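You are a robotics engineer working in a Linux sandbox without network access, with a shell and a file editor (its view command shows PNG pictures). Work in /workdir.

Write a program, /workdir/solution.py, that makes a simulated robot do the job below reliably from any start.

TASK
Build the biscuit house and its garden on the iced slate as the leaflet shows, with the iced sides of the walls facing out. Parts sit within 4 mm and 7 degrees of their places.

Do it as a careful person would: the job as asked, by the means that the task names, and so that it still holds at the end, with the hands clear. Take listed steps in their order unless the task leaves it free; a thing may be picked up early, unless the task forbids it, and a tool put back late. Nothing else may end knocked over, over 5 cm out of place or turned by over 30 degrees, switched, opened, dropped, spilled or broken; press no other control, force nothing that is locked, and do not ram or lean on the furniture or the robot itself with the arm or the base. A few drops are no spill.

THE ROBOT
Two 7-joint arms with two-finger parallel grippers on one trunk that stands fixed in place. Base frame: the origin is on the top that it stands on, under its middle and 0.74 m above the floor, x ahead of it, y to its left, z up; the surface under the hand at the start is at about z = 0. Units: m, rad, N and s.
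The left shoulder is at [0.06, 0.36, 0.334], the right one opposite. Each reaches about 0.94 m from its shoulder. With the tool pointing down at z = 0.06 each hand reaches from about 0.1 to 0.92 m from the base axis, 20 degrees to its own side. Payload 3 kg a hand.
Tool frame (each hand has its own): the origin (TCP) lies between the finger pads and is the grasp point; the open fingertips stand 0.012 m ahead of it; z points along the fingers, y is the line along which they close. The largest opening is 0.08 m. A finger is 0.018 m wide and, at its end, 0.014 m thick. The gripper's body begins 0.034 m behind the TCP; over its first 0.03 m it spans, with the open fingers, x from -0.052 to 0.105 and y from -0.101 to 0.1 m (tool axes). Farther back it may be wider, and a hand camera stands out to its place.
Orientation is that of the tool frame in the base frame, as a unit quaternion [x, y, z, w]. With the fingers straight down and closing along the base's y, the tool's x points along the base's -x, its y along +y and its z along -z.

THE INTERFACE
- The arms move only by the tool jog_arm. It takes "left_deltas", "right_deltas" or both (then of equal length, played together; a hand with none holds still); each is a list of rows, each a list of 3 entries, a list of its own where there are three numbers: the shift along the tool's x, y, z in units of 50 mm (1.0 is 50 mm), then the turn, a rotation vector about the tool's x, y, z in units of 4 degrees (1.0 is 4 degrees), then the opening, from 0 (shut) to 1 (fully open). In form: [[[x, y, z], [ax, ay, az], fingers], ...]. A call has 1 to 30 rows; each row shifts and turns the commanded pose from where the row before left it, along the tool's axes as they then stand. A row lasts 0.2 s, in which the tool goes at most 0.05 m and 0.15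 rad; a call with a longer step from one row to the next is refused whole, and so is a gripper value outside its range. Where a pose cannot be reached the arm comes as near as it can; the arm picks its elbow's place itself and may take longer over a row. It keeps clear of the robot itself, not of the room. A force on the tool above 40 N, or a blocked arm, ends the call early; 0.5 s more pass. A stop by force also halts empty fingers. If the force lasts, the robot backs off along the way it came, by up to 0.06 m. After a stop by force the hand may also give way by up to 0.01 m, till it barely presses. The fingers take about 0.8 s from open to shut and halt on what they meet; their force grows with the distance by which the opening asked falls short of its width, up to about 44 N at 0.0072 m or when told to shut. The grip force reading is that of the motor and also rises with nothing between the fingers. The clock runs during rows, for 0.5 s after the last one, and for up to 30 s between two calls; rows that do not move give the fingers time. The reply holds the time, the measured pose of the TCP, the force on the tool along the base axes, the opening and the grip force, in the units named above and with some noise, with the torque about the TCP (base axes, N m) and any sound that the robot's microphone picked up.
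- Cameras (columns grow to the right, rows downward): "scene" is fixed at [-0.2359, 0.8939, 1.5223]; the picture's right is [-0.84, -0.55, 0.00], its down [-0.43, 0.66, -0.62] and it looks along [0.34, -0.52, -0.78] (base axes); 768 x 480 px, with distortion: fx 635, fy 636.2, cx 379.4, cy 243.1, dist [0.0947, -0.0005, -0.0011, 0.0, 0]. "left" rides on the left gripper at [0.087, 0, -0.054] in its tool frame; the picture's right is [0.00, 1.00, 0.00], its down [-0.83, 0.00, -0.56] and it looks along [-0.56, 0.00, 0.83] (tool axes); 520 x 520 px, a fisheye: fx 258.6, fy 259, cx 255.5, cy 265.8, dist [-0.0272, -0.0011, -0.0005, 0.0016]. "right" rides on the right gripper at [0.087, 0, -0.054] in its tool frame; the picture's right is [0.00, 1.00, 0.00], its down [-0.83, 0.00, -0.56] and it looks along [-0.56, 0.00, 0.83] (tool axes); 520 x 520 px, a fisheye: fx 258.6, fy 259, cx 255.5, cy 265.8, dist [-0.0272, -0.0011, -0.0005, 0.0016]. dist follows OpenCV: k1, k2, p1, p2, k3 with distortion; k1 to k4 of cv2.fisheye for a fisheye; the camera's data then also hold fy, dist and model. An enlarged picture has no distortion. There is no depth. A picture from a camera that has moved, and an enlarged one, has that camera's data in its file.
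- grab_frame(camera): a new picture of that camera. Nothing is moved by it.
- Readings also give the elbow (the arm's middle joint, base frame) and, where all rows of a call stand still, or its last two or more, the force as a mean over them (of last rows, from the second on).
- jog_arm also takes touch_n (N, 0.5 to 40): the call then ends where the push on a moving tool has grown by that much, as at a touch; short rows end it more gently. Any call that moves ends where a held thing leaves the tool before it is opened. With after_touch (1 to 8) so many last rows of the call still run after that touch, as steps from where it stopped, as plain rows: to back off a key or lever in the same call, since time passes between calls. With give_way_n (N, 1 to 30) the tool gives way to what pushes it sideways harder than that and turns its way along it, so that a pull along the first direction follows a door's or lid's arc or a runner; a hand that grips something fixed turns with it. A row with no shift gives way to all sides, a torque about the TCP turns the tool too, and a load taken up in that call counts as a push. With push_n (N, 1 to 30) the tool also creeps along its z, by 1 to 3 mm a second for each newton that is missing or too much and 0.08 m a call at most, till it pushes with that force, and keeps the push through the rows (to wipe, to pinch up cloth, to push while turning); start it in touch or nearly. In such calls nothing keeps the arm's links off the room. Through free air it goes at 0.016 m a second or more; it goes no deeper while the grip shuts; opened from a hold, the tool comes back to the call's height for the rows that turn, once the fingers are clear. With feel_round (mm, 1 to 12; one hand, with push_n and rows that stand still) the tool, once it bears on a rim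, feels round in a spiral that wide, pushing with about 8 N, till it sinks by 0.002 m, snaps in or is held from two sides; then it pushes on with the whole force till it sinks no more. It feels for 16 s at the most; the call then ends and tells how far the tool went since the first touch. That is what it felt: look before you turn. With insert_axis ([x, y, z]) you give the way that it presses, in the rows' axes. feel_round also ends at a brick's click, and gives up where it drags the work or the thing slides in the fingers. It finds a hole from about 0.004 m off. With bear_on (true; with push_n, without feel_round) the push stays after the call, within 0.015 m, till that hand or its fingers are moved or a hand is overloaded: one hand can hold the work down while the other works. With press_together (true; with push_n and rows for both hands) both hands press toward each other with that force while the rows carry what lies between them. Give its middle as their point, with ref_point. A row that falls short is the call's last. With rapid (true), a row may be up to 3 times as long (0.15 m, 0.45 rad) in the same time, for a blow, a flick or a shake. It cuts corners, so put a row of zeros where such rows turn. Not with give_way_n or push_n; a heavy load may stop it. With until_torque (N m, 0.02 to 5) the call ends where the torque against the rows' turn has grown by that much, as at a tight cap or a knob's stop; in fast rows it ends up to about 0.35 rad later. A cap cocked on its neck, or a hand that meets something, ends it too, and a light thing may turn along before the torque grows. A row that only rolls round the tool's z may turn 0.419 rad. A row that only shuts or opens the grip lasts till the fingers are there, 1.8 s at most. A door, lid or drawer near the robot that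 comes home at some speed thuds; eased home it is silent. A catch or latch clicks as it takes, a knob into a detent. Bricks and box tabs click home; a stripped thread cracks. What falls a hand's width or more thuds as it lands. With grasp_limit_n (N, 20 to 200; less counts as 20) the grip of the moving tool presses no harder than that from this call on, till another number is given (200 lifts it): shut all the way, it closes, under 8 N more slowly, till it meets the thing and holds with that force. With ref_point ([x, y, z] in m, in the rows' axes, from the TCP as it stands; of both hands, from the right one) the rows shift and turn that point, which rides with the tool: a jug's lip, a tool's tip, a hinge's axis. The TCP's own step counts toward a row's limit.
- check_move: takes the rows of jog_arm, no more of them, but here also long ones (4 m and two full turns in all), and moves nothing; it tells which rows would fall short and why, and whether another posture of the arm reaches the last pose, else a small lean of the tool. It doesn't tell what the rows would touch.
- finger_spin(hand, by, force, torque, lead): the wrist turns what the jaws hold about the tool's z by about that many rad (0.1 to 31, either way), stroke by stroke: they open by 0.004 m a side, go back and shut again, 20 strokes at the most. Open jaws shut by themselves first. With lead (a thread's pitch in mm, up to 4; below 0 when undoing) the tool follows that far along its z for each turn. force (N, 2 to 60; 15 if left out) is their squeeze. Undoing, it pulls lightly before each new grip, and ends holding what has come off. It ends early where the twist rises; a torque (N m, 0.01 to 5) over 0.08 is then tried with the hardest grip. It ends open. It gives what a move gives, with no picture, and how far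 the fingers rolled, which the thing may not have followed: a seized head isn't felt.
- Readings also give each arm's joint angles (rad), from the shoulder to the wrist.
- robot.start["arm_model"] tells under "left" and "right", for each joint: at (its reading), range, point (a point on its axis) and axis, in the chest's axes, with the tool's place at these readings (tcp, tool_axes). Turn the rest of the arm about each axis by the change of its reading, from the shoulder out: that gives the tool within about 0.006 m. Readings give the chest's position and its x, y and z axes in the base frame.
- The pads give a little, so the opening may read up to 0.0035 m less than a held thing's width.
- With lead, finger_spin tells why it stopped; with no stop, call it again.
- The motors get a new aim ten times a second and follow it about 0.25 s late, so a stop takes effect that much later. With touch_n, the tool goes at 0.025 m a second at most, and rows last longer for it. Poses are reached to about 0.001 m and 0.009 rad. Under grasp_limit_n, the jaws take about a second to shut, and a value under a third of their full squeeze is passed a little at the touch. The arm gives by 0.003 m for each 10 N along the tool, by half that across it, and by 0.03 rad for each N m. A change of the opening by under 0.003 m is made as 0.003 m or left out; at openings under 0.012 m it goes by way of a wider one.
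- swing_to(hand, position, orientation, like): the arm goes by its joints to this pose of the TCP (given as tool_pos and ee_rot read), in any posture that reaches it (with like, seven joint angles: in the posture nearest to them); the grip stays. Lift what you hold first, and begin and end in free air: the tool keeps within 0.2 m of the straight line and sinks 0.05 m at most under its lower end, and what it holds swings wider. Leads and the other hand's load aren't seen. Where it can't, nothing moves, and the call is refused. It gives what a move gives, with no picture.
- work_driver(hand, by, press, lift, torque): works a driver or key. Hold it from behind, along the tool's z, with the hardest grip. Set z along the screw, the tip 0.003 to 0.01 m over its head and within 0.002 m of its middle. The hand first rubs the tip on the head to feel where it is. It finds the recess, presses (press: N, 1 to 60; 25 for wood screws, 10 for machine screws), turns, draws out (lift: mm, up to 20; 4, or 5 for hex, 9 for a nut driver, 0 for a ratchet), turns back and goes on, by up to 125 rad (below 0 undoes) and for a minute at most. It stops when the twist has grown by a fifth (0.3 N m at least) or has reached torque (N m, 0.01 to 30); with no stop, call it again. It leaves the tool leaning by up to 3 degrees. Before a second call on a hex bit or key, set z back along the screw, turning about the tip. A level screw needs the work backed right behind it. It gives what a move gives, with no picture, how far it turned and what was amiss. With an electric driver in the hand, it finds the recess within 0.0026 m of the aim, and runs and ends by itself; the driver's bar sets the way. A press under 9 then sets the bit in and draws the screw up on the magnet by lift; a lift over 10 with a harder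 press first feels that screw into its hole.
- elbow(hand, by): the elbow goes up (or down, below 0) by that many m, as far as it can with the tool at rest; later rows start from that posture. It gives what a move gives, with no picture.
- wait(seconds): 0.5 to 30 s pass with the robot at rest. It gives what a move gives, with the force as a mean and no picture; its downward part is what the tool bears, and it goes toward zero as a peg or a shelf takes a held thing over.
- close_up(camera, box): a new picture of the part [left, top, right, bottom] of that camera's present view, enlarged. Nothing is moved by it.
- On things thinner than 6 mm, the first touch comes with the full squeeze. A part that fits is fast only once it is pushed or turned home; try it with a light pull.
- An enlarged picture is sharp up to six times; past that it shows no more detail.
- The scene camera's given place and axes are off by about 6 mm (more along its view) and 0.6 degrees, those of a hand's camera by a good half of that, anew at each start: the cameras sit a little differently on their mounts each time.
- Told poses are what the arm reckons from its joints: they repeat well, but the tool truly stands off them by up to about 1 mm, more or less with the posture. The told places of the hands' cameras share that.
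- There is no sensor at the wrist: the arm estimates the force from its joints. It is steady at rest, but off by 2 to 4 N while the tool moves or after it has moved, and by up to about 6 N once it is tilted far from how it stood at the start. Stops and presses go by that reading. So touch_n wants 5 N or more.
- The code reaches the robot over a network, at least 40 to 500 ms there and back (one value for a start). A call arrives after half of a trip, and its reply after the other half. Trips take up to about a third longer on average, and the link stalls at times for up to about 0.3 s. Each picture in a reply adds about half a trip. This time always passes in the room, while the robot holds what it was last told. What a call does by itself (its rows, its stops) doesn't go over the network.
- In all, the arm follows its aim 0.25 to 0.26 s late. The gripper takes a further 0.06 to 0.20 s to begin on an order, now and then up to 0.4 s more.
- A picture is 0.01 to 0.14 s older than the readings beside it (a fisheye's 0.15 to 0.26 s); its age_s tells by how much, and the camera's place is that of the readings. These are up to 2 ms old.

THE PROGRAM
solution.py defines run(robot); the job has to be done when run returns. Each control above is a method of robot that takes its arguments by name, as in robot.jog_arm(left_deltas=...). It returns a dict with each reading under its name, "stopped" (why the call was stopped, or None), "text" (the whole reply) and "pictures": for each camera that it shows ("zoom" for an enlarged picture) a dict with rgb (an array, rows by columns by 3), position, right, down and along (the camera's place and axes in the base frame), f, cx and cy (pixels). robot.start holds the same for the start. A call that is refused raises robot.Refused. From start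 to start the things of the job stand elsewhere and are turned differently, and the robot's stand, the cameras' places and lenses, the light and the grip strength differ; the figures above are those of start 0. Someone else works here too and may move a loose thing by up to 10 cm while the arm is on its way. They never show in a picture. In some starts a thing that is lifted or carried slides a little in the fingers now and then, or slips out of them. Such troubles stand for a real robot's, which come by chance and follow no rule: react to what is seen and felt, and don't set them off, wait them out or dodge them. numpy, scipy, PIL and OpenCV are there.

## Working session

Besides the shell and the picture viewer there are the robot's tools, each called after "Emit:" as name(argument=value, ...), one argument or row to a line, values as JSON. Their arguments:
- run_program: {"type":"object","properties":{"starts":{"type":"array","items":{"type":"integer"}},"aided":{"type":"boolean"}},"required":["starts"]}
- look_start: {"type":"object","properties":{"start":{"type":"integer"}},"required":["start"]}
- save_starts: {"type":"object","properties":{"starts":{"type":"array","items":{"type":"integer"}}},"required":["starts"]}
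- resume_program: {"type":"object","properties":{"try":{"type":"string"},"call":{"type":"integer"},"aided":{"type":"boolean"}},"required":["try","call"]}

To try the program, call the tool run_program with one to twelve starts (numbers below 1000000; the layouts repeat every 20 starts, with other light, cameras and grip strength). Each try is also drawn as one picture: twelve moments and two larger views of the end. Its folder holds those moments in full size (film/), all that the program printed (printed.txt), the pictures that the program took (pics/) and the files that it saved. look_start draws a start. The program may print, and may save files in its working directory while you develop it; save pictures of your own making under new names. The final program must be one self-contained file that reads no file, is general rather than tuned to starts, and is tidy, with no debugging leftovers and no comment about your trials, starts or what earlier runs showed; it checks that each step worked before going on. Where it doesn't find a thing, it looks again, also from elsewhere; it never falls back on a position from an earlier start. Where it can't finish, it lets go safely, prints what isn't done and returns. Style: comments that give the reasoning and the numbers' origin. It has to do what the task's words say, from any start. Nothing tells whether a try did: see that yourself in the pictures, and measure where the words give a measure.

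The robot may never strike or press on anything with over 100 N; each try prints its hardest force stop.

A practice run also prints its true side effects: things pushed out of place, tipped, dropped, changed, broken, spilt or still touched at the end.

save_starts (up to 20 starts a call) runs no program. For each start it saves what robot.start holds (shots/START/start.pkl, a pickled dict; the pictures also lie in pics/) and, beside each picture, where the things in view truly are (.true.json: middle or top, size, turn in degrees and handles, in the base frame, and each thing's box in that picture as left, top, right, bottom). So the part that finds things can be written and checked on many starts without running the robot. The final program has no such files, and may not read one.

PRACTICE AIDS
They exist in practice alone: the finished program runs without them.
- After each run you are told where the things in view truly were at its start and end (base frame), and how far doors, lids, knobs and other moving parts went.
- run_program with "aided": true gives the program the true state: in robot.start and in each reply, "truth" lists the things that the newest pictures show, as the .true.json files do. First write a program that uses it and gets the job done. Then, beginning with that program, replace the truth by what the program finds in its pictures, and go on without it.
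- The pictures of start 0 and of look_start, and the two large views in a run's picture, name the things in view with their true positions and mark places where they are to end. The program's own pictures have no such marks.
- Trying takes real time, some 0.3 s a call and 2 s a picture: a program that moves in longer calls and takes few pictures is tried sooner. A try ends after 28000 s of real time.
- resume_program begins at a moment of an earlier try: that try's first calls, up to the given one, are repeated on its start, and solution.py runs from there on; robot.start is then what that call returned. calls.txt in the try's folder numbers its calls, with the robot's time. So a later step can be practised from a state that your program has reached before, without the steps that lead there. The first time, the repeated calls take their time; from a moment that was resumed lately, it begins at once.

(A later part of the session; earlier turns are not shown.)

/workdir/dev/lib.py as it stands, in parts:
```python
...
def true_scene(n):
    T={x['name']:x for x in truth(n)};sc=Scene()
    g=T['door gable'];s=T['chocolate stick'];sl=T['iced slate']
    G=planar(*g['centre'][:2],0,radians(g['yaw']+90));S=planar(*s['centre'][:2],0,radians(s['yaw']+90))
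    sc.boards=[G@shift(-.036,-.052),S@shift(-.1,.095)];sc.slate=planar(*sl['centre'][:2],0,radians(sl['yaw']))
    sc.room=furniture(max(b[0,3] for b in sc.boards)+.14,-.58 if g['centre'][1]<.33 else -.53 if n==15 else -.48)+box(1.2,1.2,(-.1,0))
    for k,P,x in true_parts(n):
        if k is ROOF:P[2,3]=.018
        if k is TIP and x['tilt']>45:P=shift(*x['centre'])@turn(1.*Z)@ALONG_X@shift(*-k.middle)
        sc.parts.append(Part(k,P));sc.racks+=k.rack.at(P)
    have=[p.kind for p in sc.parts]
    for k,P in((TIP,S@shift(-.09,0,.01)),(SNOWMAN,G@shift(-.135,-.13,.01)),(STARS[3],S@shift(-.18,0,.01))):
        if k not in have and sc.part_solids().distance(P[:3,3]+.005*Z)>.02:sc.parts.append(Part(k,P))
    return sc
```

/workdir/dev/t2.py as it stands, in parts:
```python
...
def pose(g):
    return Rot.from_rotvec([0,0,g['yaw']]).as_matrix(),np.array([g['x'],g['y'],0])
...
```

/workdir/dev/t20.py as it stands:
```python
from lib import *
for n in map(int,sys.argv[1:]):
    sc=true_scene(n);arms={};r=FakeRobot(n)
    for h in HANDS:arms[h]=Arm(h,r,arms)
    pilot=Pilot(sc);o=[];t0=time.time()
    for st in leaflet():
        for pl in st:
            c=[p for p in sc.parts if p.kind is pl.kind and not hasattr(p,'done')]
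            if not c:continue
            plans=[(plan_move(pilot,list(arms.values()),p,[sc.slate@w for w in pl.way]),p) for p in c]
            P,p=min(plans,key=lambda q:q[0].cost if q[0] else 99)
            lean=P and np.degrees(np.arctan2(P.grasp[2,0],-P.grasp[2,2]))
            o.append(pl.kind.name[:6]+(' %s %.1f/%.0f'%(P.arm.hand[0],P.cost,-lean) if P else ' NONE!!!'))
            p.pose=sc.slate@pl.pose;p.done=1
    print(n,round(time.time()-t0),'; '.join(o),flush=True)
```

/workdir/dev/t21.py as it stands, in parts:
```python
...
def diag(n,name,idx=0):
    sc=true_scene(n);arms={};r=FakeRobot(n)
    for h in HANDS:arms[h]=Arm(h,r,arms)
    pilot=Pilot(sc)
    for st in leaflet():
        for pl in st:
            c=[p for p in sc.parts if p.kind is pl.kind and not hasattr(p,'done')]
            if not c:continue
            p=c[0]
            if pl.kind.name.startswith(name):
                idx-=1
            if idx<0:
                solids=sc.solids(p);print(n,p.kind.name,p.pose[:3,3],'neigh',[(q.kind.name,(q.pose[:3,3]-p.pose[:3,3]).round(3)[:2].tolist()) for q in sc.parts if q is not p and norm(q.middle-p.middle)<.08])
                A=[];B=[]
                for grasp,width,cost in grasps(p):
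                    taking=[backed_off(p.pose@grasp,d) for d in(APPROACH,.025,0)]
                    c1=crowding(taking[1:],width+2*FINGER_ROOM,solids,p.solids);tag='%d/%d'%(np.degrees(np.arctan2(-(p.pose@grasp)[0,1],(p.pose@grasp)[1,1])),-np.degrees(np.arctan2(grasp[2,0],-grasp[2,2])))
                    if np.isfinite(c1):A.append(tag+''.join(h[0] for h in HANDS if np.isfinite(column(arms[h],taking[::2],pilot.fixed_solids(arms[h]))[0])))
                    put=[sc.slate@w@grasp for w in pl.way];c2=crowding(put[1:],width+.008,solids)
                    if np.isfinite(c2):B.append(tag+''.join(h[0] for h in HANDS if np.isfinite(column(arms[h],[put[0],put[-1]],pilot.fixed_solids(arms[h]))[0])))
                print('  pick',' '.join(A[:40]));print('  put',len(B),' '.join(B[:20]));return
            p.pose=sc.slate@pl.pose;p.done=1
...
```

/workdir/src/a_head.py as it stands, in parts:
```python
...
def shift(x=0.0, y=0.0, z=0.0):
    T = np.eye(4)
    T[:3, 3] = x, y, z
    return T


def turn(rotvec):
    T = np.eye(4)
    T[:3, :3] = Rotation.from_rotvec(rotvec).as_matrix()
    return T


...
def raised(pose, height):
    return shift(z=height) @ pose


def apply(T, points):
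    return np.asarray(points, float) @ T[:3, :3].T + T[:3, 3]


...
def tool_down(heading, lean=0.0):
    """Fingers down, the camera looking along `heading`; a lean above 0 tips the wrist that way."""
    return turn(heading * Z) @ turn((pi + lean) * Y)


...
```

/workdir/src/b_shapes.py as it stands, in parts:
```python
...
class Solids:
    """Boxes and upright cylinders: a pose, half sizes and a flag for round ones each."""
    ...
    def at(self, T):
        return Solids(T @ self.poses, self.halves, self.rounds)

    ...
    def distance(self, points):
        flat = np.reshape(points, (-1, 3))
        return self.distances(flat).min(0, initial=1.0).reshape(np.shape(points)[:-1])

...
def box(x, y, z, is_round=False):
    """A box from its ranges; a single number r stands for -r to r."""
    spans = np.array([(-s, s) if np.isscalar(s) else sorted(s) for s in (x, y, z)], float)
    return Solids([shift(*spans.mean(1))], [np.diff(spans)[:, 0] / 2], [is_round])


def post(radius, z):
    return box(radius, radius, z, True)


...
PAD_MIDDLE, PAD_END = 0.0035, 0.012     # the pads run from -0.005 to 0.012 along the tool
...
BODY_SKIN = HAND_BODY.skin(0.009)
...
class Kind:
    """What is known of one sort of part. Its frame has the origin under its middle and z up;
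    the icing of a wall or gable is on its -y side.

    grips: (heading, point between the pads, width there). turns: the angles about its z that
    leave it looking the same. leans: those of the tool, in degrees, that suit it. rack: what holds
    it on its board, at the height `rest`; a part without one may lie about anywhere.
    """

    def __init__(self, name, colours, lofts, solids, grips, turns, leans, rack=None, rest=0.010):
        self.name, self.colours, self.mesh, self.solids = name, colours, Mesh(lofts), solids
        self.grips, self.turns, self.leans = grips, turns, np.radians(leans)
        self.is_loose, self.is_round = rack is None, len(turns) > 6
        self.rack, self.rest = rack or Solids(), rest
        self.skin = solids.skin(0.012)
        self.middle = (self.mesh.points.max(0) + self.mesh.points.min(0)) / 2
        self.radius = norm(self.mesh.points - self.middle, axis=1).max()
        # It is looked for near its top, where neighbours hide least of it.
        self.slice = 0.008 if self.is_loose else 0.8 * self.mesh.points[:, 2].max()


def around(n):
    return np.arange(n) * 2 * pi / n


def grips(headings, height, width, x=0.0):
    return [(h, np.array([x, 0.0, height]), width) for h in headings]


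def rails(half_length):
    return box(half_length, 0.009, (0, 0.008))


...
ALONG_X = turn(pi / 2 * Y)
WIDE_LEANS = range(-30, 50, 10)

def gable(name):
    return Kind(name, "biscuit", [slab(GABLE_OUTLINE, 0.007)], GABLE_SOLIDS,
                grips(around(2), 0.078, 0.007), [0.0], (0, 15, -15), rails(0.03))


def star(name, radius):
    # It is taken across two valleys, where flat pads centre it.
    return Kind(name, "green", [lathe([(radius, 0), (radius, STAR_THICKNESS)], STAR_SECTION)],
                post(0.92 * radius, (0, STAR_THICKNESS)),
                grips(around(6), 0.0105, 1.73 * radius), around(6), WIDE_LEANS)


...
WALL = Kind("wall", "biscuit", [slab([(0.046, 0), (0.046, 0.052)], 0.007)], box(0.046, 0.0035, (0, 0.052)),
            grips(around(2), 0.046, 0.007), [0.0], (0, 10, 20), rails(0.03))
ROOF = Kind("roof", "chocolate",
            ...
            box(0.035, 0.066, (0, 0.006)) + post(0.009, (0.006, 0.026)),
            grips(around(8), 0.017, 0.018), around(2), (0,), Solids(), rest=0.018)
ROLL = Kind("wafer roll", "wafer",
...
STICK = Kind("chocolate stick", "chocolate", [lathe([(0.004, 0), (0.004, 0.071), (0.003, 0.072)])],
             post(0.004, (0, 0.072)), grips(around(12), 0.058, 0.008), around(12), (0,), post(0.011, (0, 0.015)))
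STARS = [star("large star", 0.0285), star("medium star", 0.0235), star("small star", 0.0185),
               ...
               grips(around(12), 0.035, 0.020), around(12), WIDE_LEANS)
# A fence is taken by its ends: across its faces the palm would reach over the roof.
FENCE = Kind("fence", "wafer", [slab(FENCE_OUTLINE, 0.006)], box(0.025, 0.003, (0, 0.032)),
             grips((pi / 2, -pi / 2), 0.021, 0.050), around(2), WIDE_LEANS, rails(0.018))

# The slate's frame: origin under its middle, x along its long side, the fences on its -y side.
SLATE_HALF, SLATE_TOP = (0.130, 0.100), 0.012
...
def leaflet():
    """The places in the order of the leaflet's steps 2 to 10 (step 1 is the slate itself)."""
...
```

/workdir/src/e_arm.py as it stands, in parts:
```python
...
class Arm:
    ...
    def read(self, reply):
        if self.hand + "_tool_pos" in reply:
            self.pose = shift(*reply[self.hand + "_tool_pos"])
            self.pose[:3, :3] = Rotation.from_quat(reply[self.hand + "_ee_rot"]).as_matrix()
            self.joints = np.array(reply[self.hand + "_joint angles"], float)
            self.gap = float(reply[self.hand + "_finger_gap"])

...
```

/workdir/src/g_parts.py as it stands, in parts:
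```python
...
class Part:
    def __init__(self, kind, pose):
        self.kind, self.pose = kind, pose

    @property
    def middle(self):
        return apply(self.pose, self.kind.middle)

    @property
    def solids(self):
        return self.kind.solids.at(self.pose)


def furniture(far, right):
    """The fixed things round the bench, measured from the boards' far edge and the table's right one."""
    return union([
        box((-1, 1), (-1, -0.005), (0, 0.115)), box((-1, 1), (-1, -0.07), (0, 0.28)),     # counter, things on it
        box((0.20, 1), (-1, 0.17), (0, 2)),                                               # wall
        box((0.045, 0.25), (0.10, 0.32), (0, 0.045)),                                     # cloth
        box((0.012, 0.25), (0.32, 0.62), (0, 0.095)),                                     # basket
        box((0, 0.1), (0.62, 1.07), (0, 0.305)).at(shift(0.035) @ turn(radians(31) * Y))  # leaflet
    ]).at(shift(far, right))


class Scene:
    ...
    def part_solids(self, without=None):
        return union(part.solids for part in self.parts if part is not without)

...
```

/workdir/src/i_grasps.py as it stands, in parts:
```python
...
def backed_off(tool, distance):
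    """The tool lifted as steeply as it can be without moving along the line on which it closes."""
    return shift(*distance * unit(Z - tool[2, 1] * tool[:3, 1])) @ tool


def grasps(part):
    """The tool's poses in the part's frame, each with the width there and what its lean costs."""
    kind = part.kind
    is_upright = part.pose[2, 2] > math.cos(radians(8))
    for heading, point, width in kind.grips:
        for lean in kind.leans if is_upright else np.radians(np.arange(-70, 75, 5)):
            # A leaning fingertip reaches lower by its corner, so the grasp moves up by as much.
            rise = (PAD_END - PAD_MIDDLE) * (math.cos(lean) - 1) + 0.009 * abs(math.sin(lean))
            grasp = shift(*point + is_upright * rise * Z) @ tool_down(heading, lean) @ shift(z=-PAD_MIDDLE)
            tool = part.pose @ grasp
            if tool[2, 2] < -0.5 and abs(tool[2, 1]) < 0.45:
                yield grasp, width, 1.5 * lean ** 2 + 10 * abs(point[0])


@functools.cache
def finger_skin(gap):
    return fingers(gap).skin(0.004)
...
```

View /workdir/pics/m.png

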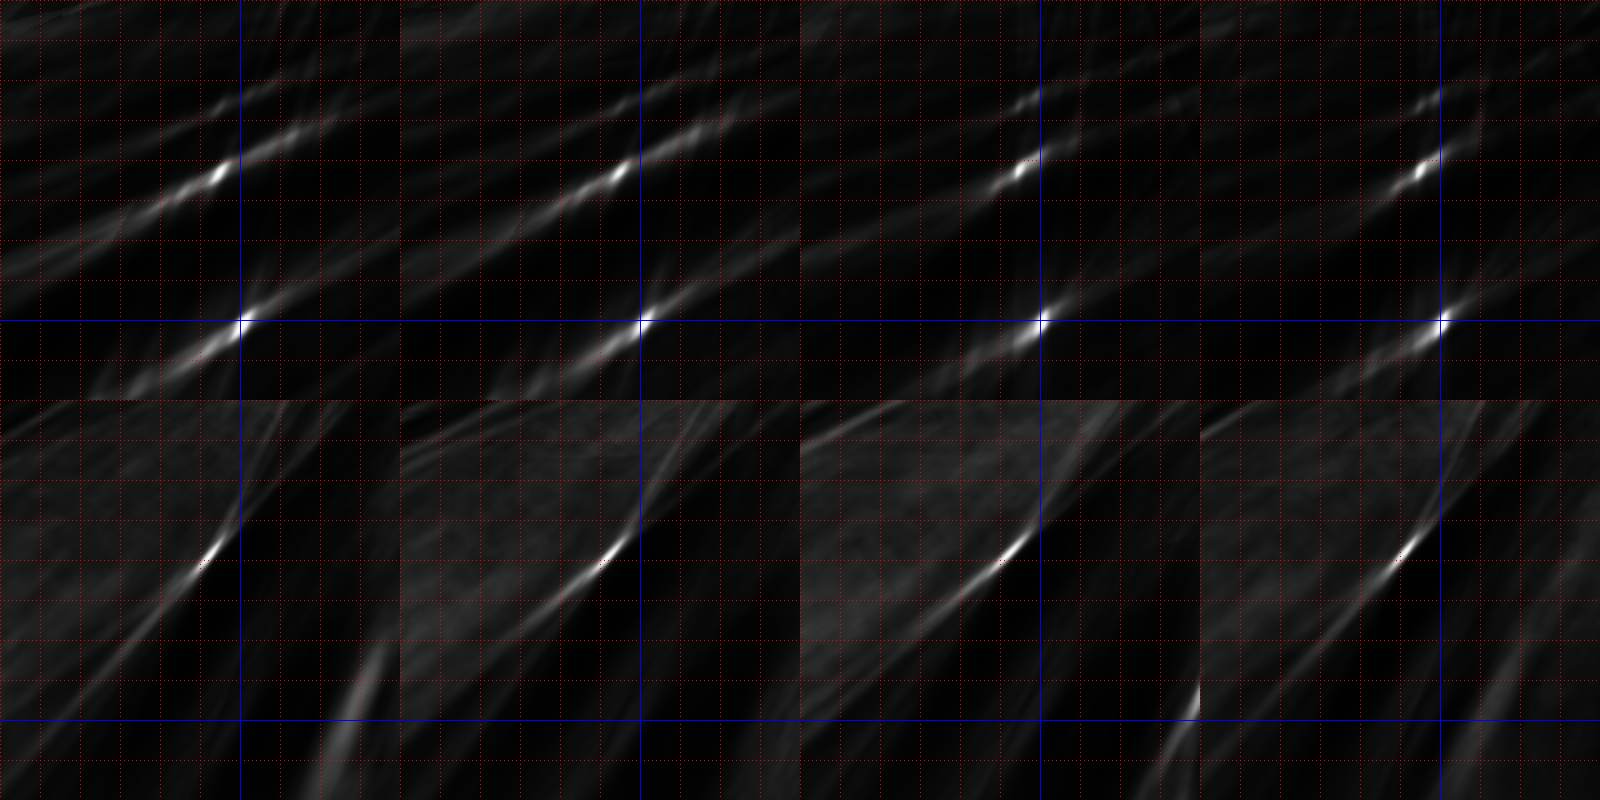

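```bash
cd /workdir && python - <<'E'
s=open('src/g_parts.py').read()
s=s.replace("box((-1, 1), (-1, -0.005), (0, 0.115))","box((-1, 1), (-1, -0.009), (0, 0.109))")
s=s.replace("box((0.012, 0.25), (0.32, 0.62), (0, 0.095))","box((0.010, 0.25), (0.32, 0.62), (0, 0.085))")
open('src/g_parts.py','w').write(s)
s=open('src/b_shapes.py').read()
s=s.replace('''def grips(headings, height, width, x=0.0):
    return [(h, np.array([x, 0.0, height]), width) for h in headings]''','''def grips(headings, height, width, x=0.0, cost=0.0):
    return [(h, np.array([x, 0.0, height]), width, cost + 10 * abs(x)) for h in headings]''')
s=s.replace("grips: (heading, point between the pads, width there).","grips: (heading, point between the pads, width there, cost).")
s=s.replace("WIDE_LEANS = range(-30, 50, 10)","WIDE_LEANS, SMALL_LEANS = range(-30, 60, 10), range(-30, 40, 10)")
s=s.replace("[0.0], (0, 15, -15), rails(0.03))","[0.0], SMALL_LEANS, rails(0.03))")
s=s.replace("[0.0], (0, 10, 20), rails(0.03))","[0.0], SMALL_LEANS, rails(0.03))")
s=s.replace("around(2), (0,), Solids(), rest=0.018)","around(2), (-30, -15, 0, 15, 30), Solids(), rest=0.018)")
s=s.replace("grips(around(12), 0.058, 0.008), around(12), (0,), post(0.011, (0, 0.015)))","grips(around(12), 0.058, 0.008), around(12), SMALL_LEANS,\n             post(0.011, (0, 0.015)))")
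s=s.replace('''    # It is taken across two valleys, where flat pads centre it.
''','''    # It is best taken across two valleys, where flat pads centre it; else it may turn in the grip.
    askew = [a for i, a in enumerate(around(24)) if i % 4]
''')
s=s.replace("grips(around(6), 0.0105, 1.73 * radius), around(6), WIDE_LEANS)","grips(around(6), 0.0105, 1.73 * radius) + grips(askew, 0.0105, 1.97 * radius, cost=2.0),\n                around(6), WIDE_LEANS)")
s=s.replace('''# A fence is taken by its ends: across its faces the palm would reach over the roof.''','''# A fence is best taken by its ends: across its faces the palm reaches over the roof.''')
s=s.replace("grips((pi / 2, -pi / 2), 0.021, 0.050), around(2), WIDE_LEANS, rails(0.018))","grips((pi / 2, -pi / 2), 0.021, 0.050)\n             + [g for x in (-0.017, 0.017) for g in grips(around(2), 0.023, 0.006, x)],\n             around(2), WIDE_LEANS, rails(0.018))")
open('src/b_shapes.py','w').write(s)
s=open('src/i_grasps.py').read()
a=s.index('def grasps(part)');b=s.index('@functools.cache\ndef finger_skin')
s=s[:a]+'''def fingertip_depth(tool):
    """How far the lowest corner of a fingertip lies under the middle of the pads."""
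    return -(PAD_END - PAD_MIDDLE) * tool[2, 2] + 0.009 * abs(tool[2, 0])


def grasps(part):
    """The tool's poses in the part's frame, each with the width there and a cost for its slant."""
    kind = part.kind
    floor = apply(part.pose, kind.mesh.points)[:, 2].min()
    for heading, point, width, cost in kind.grips:
        for lean in kind.leans if part.is_upright else np.radians(np.arange(-110, 120, 10)):
            pads = part.pose @ shift(*point) @ tool_down(heading, lean)
            if pads[2, 2] < -0.5 and abs(pads[2, 1]) < 0.3:
                # A slanting fingertip reaches lower by its corner, so the grasp moves up.
                lowest = pads[2, 3] - (PAD_END - PAD_MIDDLE) if part.is_upright else floor + 0.002
                pads = backed_off(pads, max(0, lowest - pads[2, 3] + fingertip_depth(pads)))
                yield (inv(part.pose) @ pads @ shift(z=-PAD_MIDDLE), width,
                       cost + 1.5 * lean ** 2 + 1.5 * pads[2, 0] ** 2 * (not part.is_upright) + 8 * pads[2, 1] ** 2)


'''+s[b:]
open('src/i_grasps.py','w').write(s)
s=open('src/g_parts.py').read()
s=s.replace('''    @property
    def solids(self):
        return self.kind.solids.at(self.pose)
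''','''    @property
    def solids(self):
        return self.kind.solids.at(self.pose)

    @property
    def is_upright(self):
        return self.pose[2, 2] > math.cos(radians(7))

    def settle(self):
        """A round part's own turn means nothing: one that lies gets a level y axis to be gripped along."""
        if self.kind.is_round and not self.is_upright:
            self.pose = self.pose @ turn(math.atan2(self.pose[2, 1], self.pose[2, 0]) * Z)
''')
open('src/g_parts.py','w').write(s)
s=open('dev/lib.py').read()
s=s.replace("P=shift(*x['centre'])@turn(1.*Z)@ALONG_X@shift(*-k.middle)","P=shift(*x['centre'])@turn(-1.02*Z)@ALONG_X@shift(*-k.middle)")
open('dev/lib.py','w').write(s)
E
cd dev; sed -i "s/+(' %s %.1f\/%.0f'%(P.arm.hand\[0\],P.cost,-lean) if P else ' NONE!!!'))/+(' %s %.1f\/%.0f'%(P.arm.hand[0],P.cost,lean) if P else ' NONE!!!')) if not P or P.cost>2 else 0/" t20.py
export OMP_NUM_THREADS=1 OPENBLAS_NUM_THREADS=1; (python t20.py 0 1 2 3 4 5 6 7 8 9 > o1 2>&1 &  python t20.py 10 11 12 13 14 15 16 17 18 19 > o2 2>&1; wait); cat o1 o2
```

```text
0 28 tiny s r 6.4/-10
1 24 medium r 5.8/-10
2 27 tiny s r 4.9/-10
3 28 fence r 2.2/30
4 28 
5 31 tiny s r 4.6/-10
6 28 fence l 2.6/30
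7 28 medium l 5.9/40
8 26 medium l 7.0/40
9 25 tiny s l 4.3/40
10 38 
11 29 medium r 2.0/40; tiny s r 5.8/-20; mering NONE!!!; fence NONE!!!
12 23 medium r 6.4/-20; tiny s l 2.4/30
13 21 
14 20 medium NONE!!!
15 19 small  r 5.1/-10
16 27 
17 33 tiny s l 3.2/30
18 28 medium l 2.7/-20
19 23 medium NONE!!!
```

```bash
cd /workdir/dev && sed -i "s/^for a in .*/for a in eval(sys.argv[1]):diag(*a)/; s/-np.degrees(np.arctan2(grasp\[2,0\],-grasp\[2,2\]))/np.degrees(np.arctan2(grasp[2,0],-grasp[2,2]))/" t21.py && python t21.py "[(11,'mer'),(11,'fence',0),(14,'medium'),(19,'medium'),(0,'tiny'),(8,'medium')]"
```

```text
11 meringue tip [ 0.4384 -0.5029  0.01  ] neigh []
  pick -58/-110r -58/-100r
  put 0 
11 fence [0.325 0.338 0.01 ] neigh []
  pick 0/-29 0/-20r 0/-9lr 0/0r 0/9r 0/19lr 0/29lr 0/40l 0/49l -179/-29lr -179/-20lr -179/-9r -179/0r -179/9lr -179/19r -179/29 -179/40 -89/-29 -89/-20 -89/-9r -89/0r -89/9r -89/19r -89/29r 90/-9r 90/0r 90/9r 90/19 90/29 90/40l 90/49l -89/-29 -89/-20r -89/-9r -89/0r -89/9r -89/19r -89/29lr 90/-20r 90/-9r
  put 0 
14 medium star [ 0.183  -0.427   0.0005] neigh []
  pick -95/-20 -95/-9 -95/0 85/40 85/49 -109/-20 -109/-9 -80/-20 -80/-9 -80/0 -64/-20 55/40 69/40l 100/40 100/49 114/40 114/49 129/49
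  put 34 145/9lr 145/19lr 145/29lr -35/0lr -35/9lr -35/19lr 160/9lr 160/19lr 160/29lr 175/0lr 175/9lr 175/19lr 175/29lr -169/0lr -169/9lr -80/0lr -64/0lr -64/9lr -64/19lr -50/0lr
19 medium star [ 0.276  -0.427   0.0005] neigh []
  pick 73/40l -106/-20l -106/-9l 58/40lr 88/40l 103/40l 117/40l -92/-20l -92/-9l -92/0 -77/-20l -77/-9r -77/0 -62/-20l
  put 36 -46/9lr -46/19lr -46/29lr 133/0lr 133/9lr 133/19lr -32/9lr -32/19lr -32/29lr -17/0lr -1/0lr 88/0lr 103/0lr 103/9lr 103/19lr 117/0lr 117/9lr 117/19lr 148/0lr 148/9lr
0 tiny star [ 0.211  -0.532   0.0005] neigh []
  pick -71/-20 -71/-9r 108/40 108/49 -116/-20 -101/-20 -101/-9r -86/-20 -86/-9r 64/40 79/40 93/40 124/40 124/49
  put 140 -131/0lr -131/9lr -131/19lr -131/29lr -131/40lr -131/49lr -71/-9lr -71/0lr -71/9lr -71/19lr -71/29lr -71/40lr -71/49lr -11/-29lr -11/-20lr -11/-9lr -11/0lr 49/-29lr 49/-20lr 49/-9lr
8 medium star [ 0.212  -0.448   0.0005] neigh []
  pick -102/-20 92/40l 107/49 -88/-20
  put 93 -43/9lr -43/19lr -43/29lr -43/40lr -43/49lr 16/9lr 16/19lr 16/29lr 16/40lr 16/49lr 77/-29lr 77/-20lr 77/-9lr 137/-29lr 137/-20lr 137/-9lr 137/0lr 137/9lr 137/19lr -163/-29lr
```

```bash
cd /workdir/dev && cat > t23.py <<'E'
from lib import *
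sc=true_scene(11);L=[p for s in leaflet() for p in s]
sc.parts=[Part(p.kind,sc.slate@p.pose) for p in L[:13]];pl=L[13]
for h,pt in [(pi/2,(0,0,.021)),(-pi/2,(0,0,.021)),(pi/2,(0,0,.025)),(-pi/2,(0,0,.025)),(0,(-.017,0,.023)),(pi,(-.017,0,.023))]:
  print(h,pt,end=' ')
  for lean in range(-45,55,5):
    T=sc.slate@pl.pose@shift(*pt)@raised(tool_down(h,radians(lean)),.009*abs(np.sin(radians(lean)))-.0085*(1-np.cos(radians(lean))))@shift(z=-PAD_MIDDLE)
    a=sc.room.distance(apply(T,BODY_SKIN)).min();b=sc.part_solids().distance(apply(T,BODY_SKIN)).min()
    if min(a,b)>-.004:print('%d:%.0f/%.0f'%(lean,a*1000,b*1000),end=' ')
  print()
E
python t23.py; ls ../runs/00[5-7]_start0/pics | grep png | tr '\n' ' '; cat e4.py | head -40
```

```text
1.5707963267948966 (0, 0, 0.021) -25:-4/13 -20:-2/7 -15:2/2 -10:6/-2 -5:9/-2 0:13/-3 5:15/-2 10:17/-3 15:20/-3 25:24/-4 
-1.5707963267948966 (0, 0, 0.021) -10:17/-3 -5:15/-3 10:6/0 15:2/9 20:-2/15 25:-4/19 
1.5707963267948966 (0, 0, 0.025) -25:-2/15 -20:2/10 -15:6/5 -10:9/1 -5:11/-3 0:14/-2 5:15/-3 10:17/-3 15:20/-4 20:22/-3 45:33/-3 50:33/-3 
-1.5707963267948966 (0, 0, 0.025) -45:1/-3 -15:20/-4 -10:17/-3 -5:15/-3 10:9/3 15:6/12 20:2/19 25:-2/22 
0 (-0.017, 0, 0.023) 5:13/-4 50:31/-4 
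3.141592653589793 (-0.017, 0, 0.023) -5:21/-4 10:8/-4 15:4/1 20:-0/5 
000_left.png 000_right.png 000_scene.png 000_left.png 000_right.png 000_scene.png 006_zoom.png 007_zoom.png 008_zoom.png 009_zoom.png 013_zoom.png 014_zoom.png 015_zoom.png 016_zoom.png 019_zoom.png 020_zoom.png 021_zoom.png 022_zoom.png 026_zoom.png 029_zoom.png 030_zoom.png 031_zoom.png 033_zoom.png 036_zoom.png 040_zoom.png 041_zoom.png 042_zoom.png 043_zoom.png 047_zoom.png 048_zoom.png 049_zoom.png 050_zoom.png 073_zoom.png 077_zoom.png 080_zoom.png 000_left.png 000_right.png 000_scene.png 006_zoom.png 007_zoom.png 008_zoom.png 011_zoom.png 013_zoom.png 014_zoom.png 015_zoom.png 019_zoom.png 020_zoom.png 021_zoom.png 022_zoom.png 027_zoom.png 028_zoom.png 029_right.png 032_zoom.png 034_zoom.png 035_right.png 040_right.png 041_zoom.png 042_zoom.png 046_right.png 047_zoom.png 048_zoom.png 049_zoom.png 058_zoom.png 059_zoom.png 060_zoom.png 061_zoom.png 062_right.png 066_zoom.png 067_zoom.png 068_zoom.png 069_zoom.png 070_right.png 074_zoom.png 075_zoom.png 076_zoom.png 077_right.png 083_zoom.png 084_zoom.png 088_zoom.png 089_zoom.png def run(robot):
    b=Bot(robot)
    b.move('left',[0.5,0.3,0.35])
    T=np.array([0.339,-0.046,0.014])
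    def loc(x,y,z=0.014):
        a=math.radians(-84);return T+[x*math.cos(a)-y*math.sin(a),x*math.sin(a)+y*math.cos(a),z-0.014]
    b.move('right',[0.4,-0.15,0.25])
    for i,(yaw,pitch) in enumerate([(-60,70),(6,85),(6,50),(50,60),(96,50),(141,60),(186,50),(186,85)]):
        p,R=aim(T,0.27,math.radians(yaw),pitch)
        r=b.move('right',p,R);b.last=robot.wait(seconds=0.5)
        print(r['right_joint angles'],r['text'].split('clock')[0])
        if np.linalg.norm(np.array(r['right_tool_pos'])-p)>0.004:return
        zoom(b,'right',T,0.15,f's{i}_all')
        if pitch!=60:
            zoom(b,'right',loc(-0.042,0.028),0.08,f's{i}_house')
            zoom(b,'right',loc(0.088,-0.01),0.075,f's{i}_tree')
            zoom(b,'right',loc(-0.042,-0.08),0.08,f's{i}_fence')
    b.move('right',[0.35,-0.05,0.2],down(1.5))
    b.move('right',[0.35,-0.05,0.15],down(0.5))
    for i in range(6):b.move('right',b.p['right']+[0,0,-0.005])
    for d in([.0005,0,0],[.0005,0,0],[.0005,0,0],[-.001,0,0],[0,.0005,0],[0,.0005,0],[0,-.001,0],[0,0,0],[0,0,0]):
        r=b.move('right',b.p['right']+d);print(r['right_ft_force'])
    for g in(1,.5,.1):
        b.move('right',b.p['right'],g=g);b.last=robot.wait(seconds=0.5)
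        print(b.last['right_finger_gap'])
        zoom(b,'right',b.p['right'],0.06,f'fing{g}')
```

```bash
cd /workdir && ls -la runs/010_start13 runs/010_start13/film | head -50; head -c 1500 runs/010_start13/printed.txt; head -5 runs/010_start13/calls.txt; du -sh runs; df -h /workdir | tail -1
```

```text
runs/010_start13:
total 25696
drwxr-xr-x  4 agent agent     4096 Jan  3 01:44 .
drwxr-xr-x 17 agent agent     4096 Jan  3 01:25 ..
-rw-r--r--  1 agent agent      781 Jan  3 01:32 cal.pkl
-rw-r--r--  1 agent agent      908 Jan  1  1970 calls.txt
drwxr-xr-x  2 agent agent     4096 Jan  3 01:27 film
-rw-r--r--  1 agent agent  1619845 Jan  1  1970 film.png
-rw-r--r--  1 agent agent     1450 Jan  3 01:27 log.txt
drwxr-xr-x  2 agent agent     4096 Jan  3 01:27 pics
-rw-r--r--  1 agent agent        0 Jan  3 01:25 printed.txt
-rw-r--r--  1 agent agent     4427 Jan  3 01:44 scene.pkl
-rw-r--r--  1 agent agent    39820 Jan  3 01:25 solution.py
-rw-r--r--  1 agent agent 24612045 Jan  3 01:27 views.pkl

runs/010_start13/film:
total 3936
drwxr-xr-x 2 agent agent   4096 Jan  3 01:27 .
drwxr-xr-x 4 agent agent   4096 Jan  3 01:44 ..
-rw-r--r-- 1 agent agent 342336 Jan  1  1970 00_0s.png
-rw-r--r-- 1 agent agent 325397 Jan  1  1970 01_5s.png
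-rw-r--r-- 1 agent agent 324854 Jan  1  1970 02_12s.png
-rw-r--r-- 1 agent agent 324854 Jan  1  1970 03_12s.png
-rw-r--r-- 1 agent agent 322565 Jan  1  1970 04_19s.png
-rw-r--r-- 1 agent agent 330816 Jan  1  1970 05_25s.png
-rw-r--r-- 1 agent agent 329167 Jan  1  1970 06_32s.png
-rw-r--r-- 1 agent agent 324429 Jan  1  1970 07_38s.png
-rw-r--r-- 1 agent agent 340404 Jan  1  1970 08_45s.png
-rw-r--r-- 1 agent agent 340404 Jan  1  1970 09_45s.png
-rw-r--r-- 1 agent agent 334408 Jan  1  1970 10_56s.png
-rw-r--r-- 1 agent agent 352288 Jan  1  1970 11_59s.png
1 2.3 s swing_to
2 2.4 s grab_frame
3 5.5 s swing_to
4 5.6 s grab_frame
5 5.7 s close_up
497M	runs
/dev/vda        252G  2.0G   80G   3% /
```

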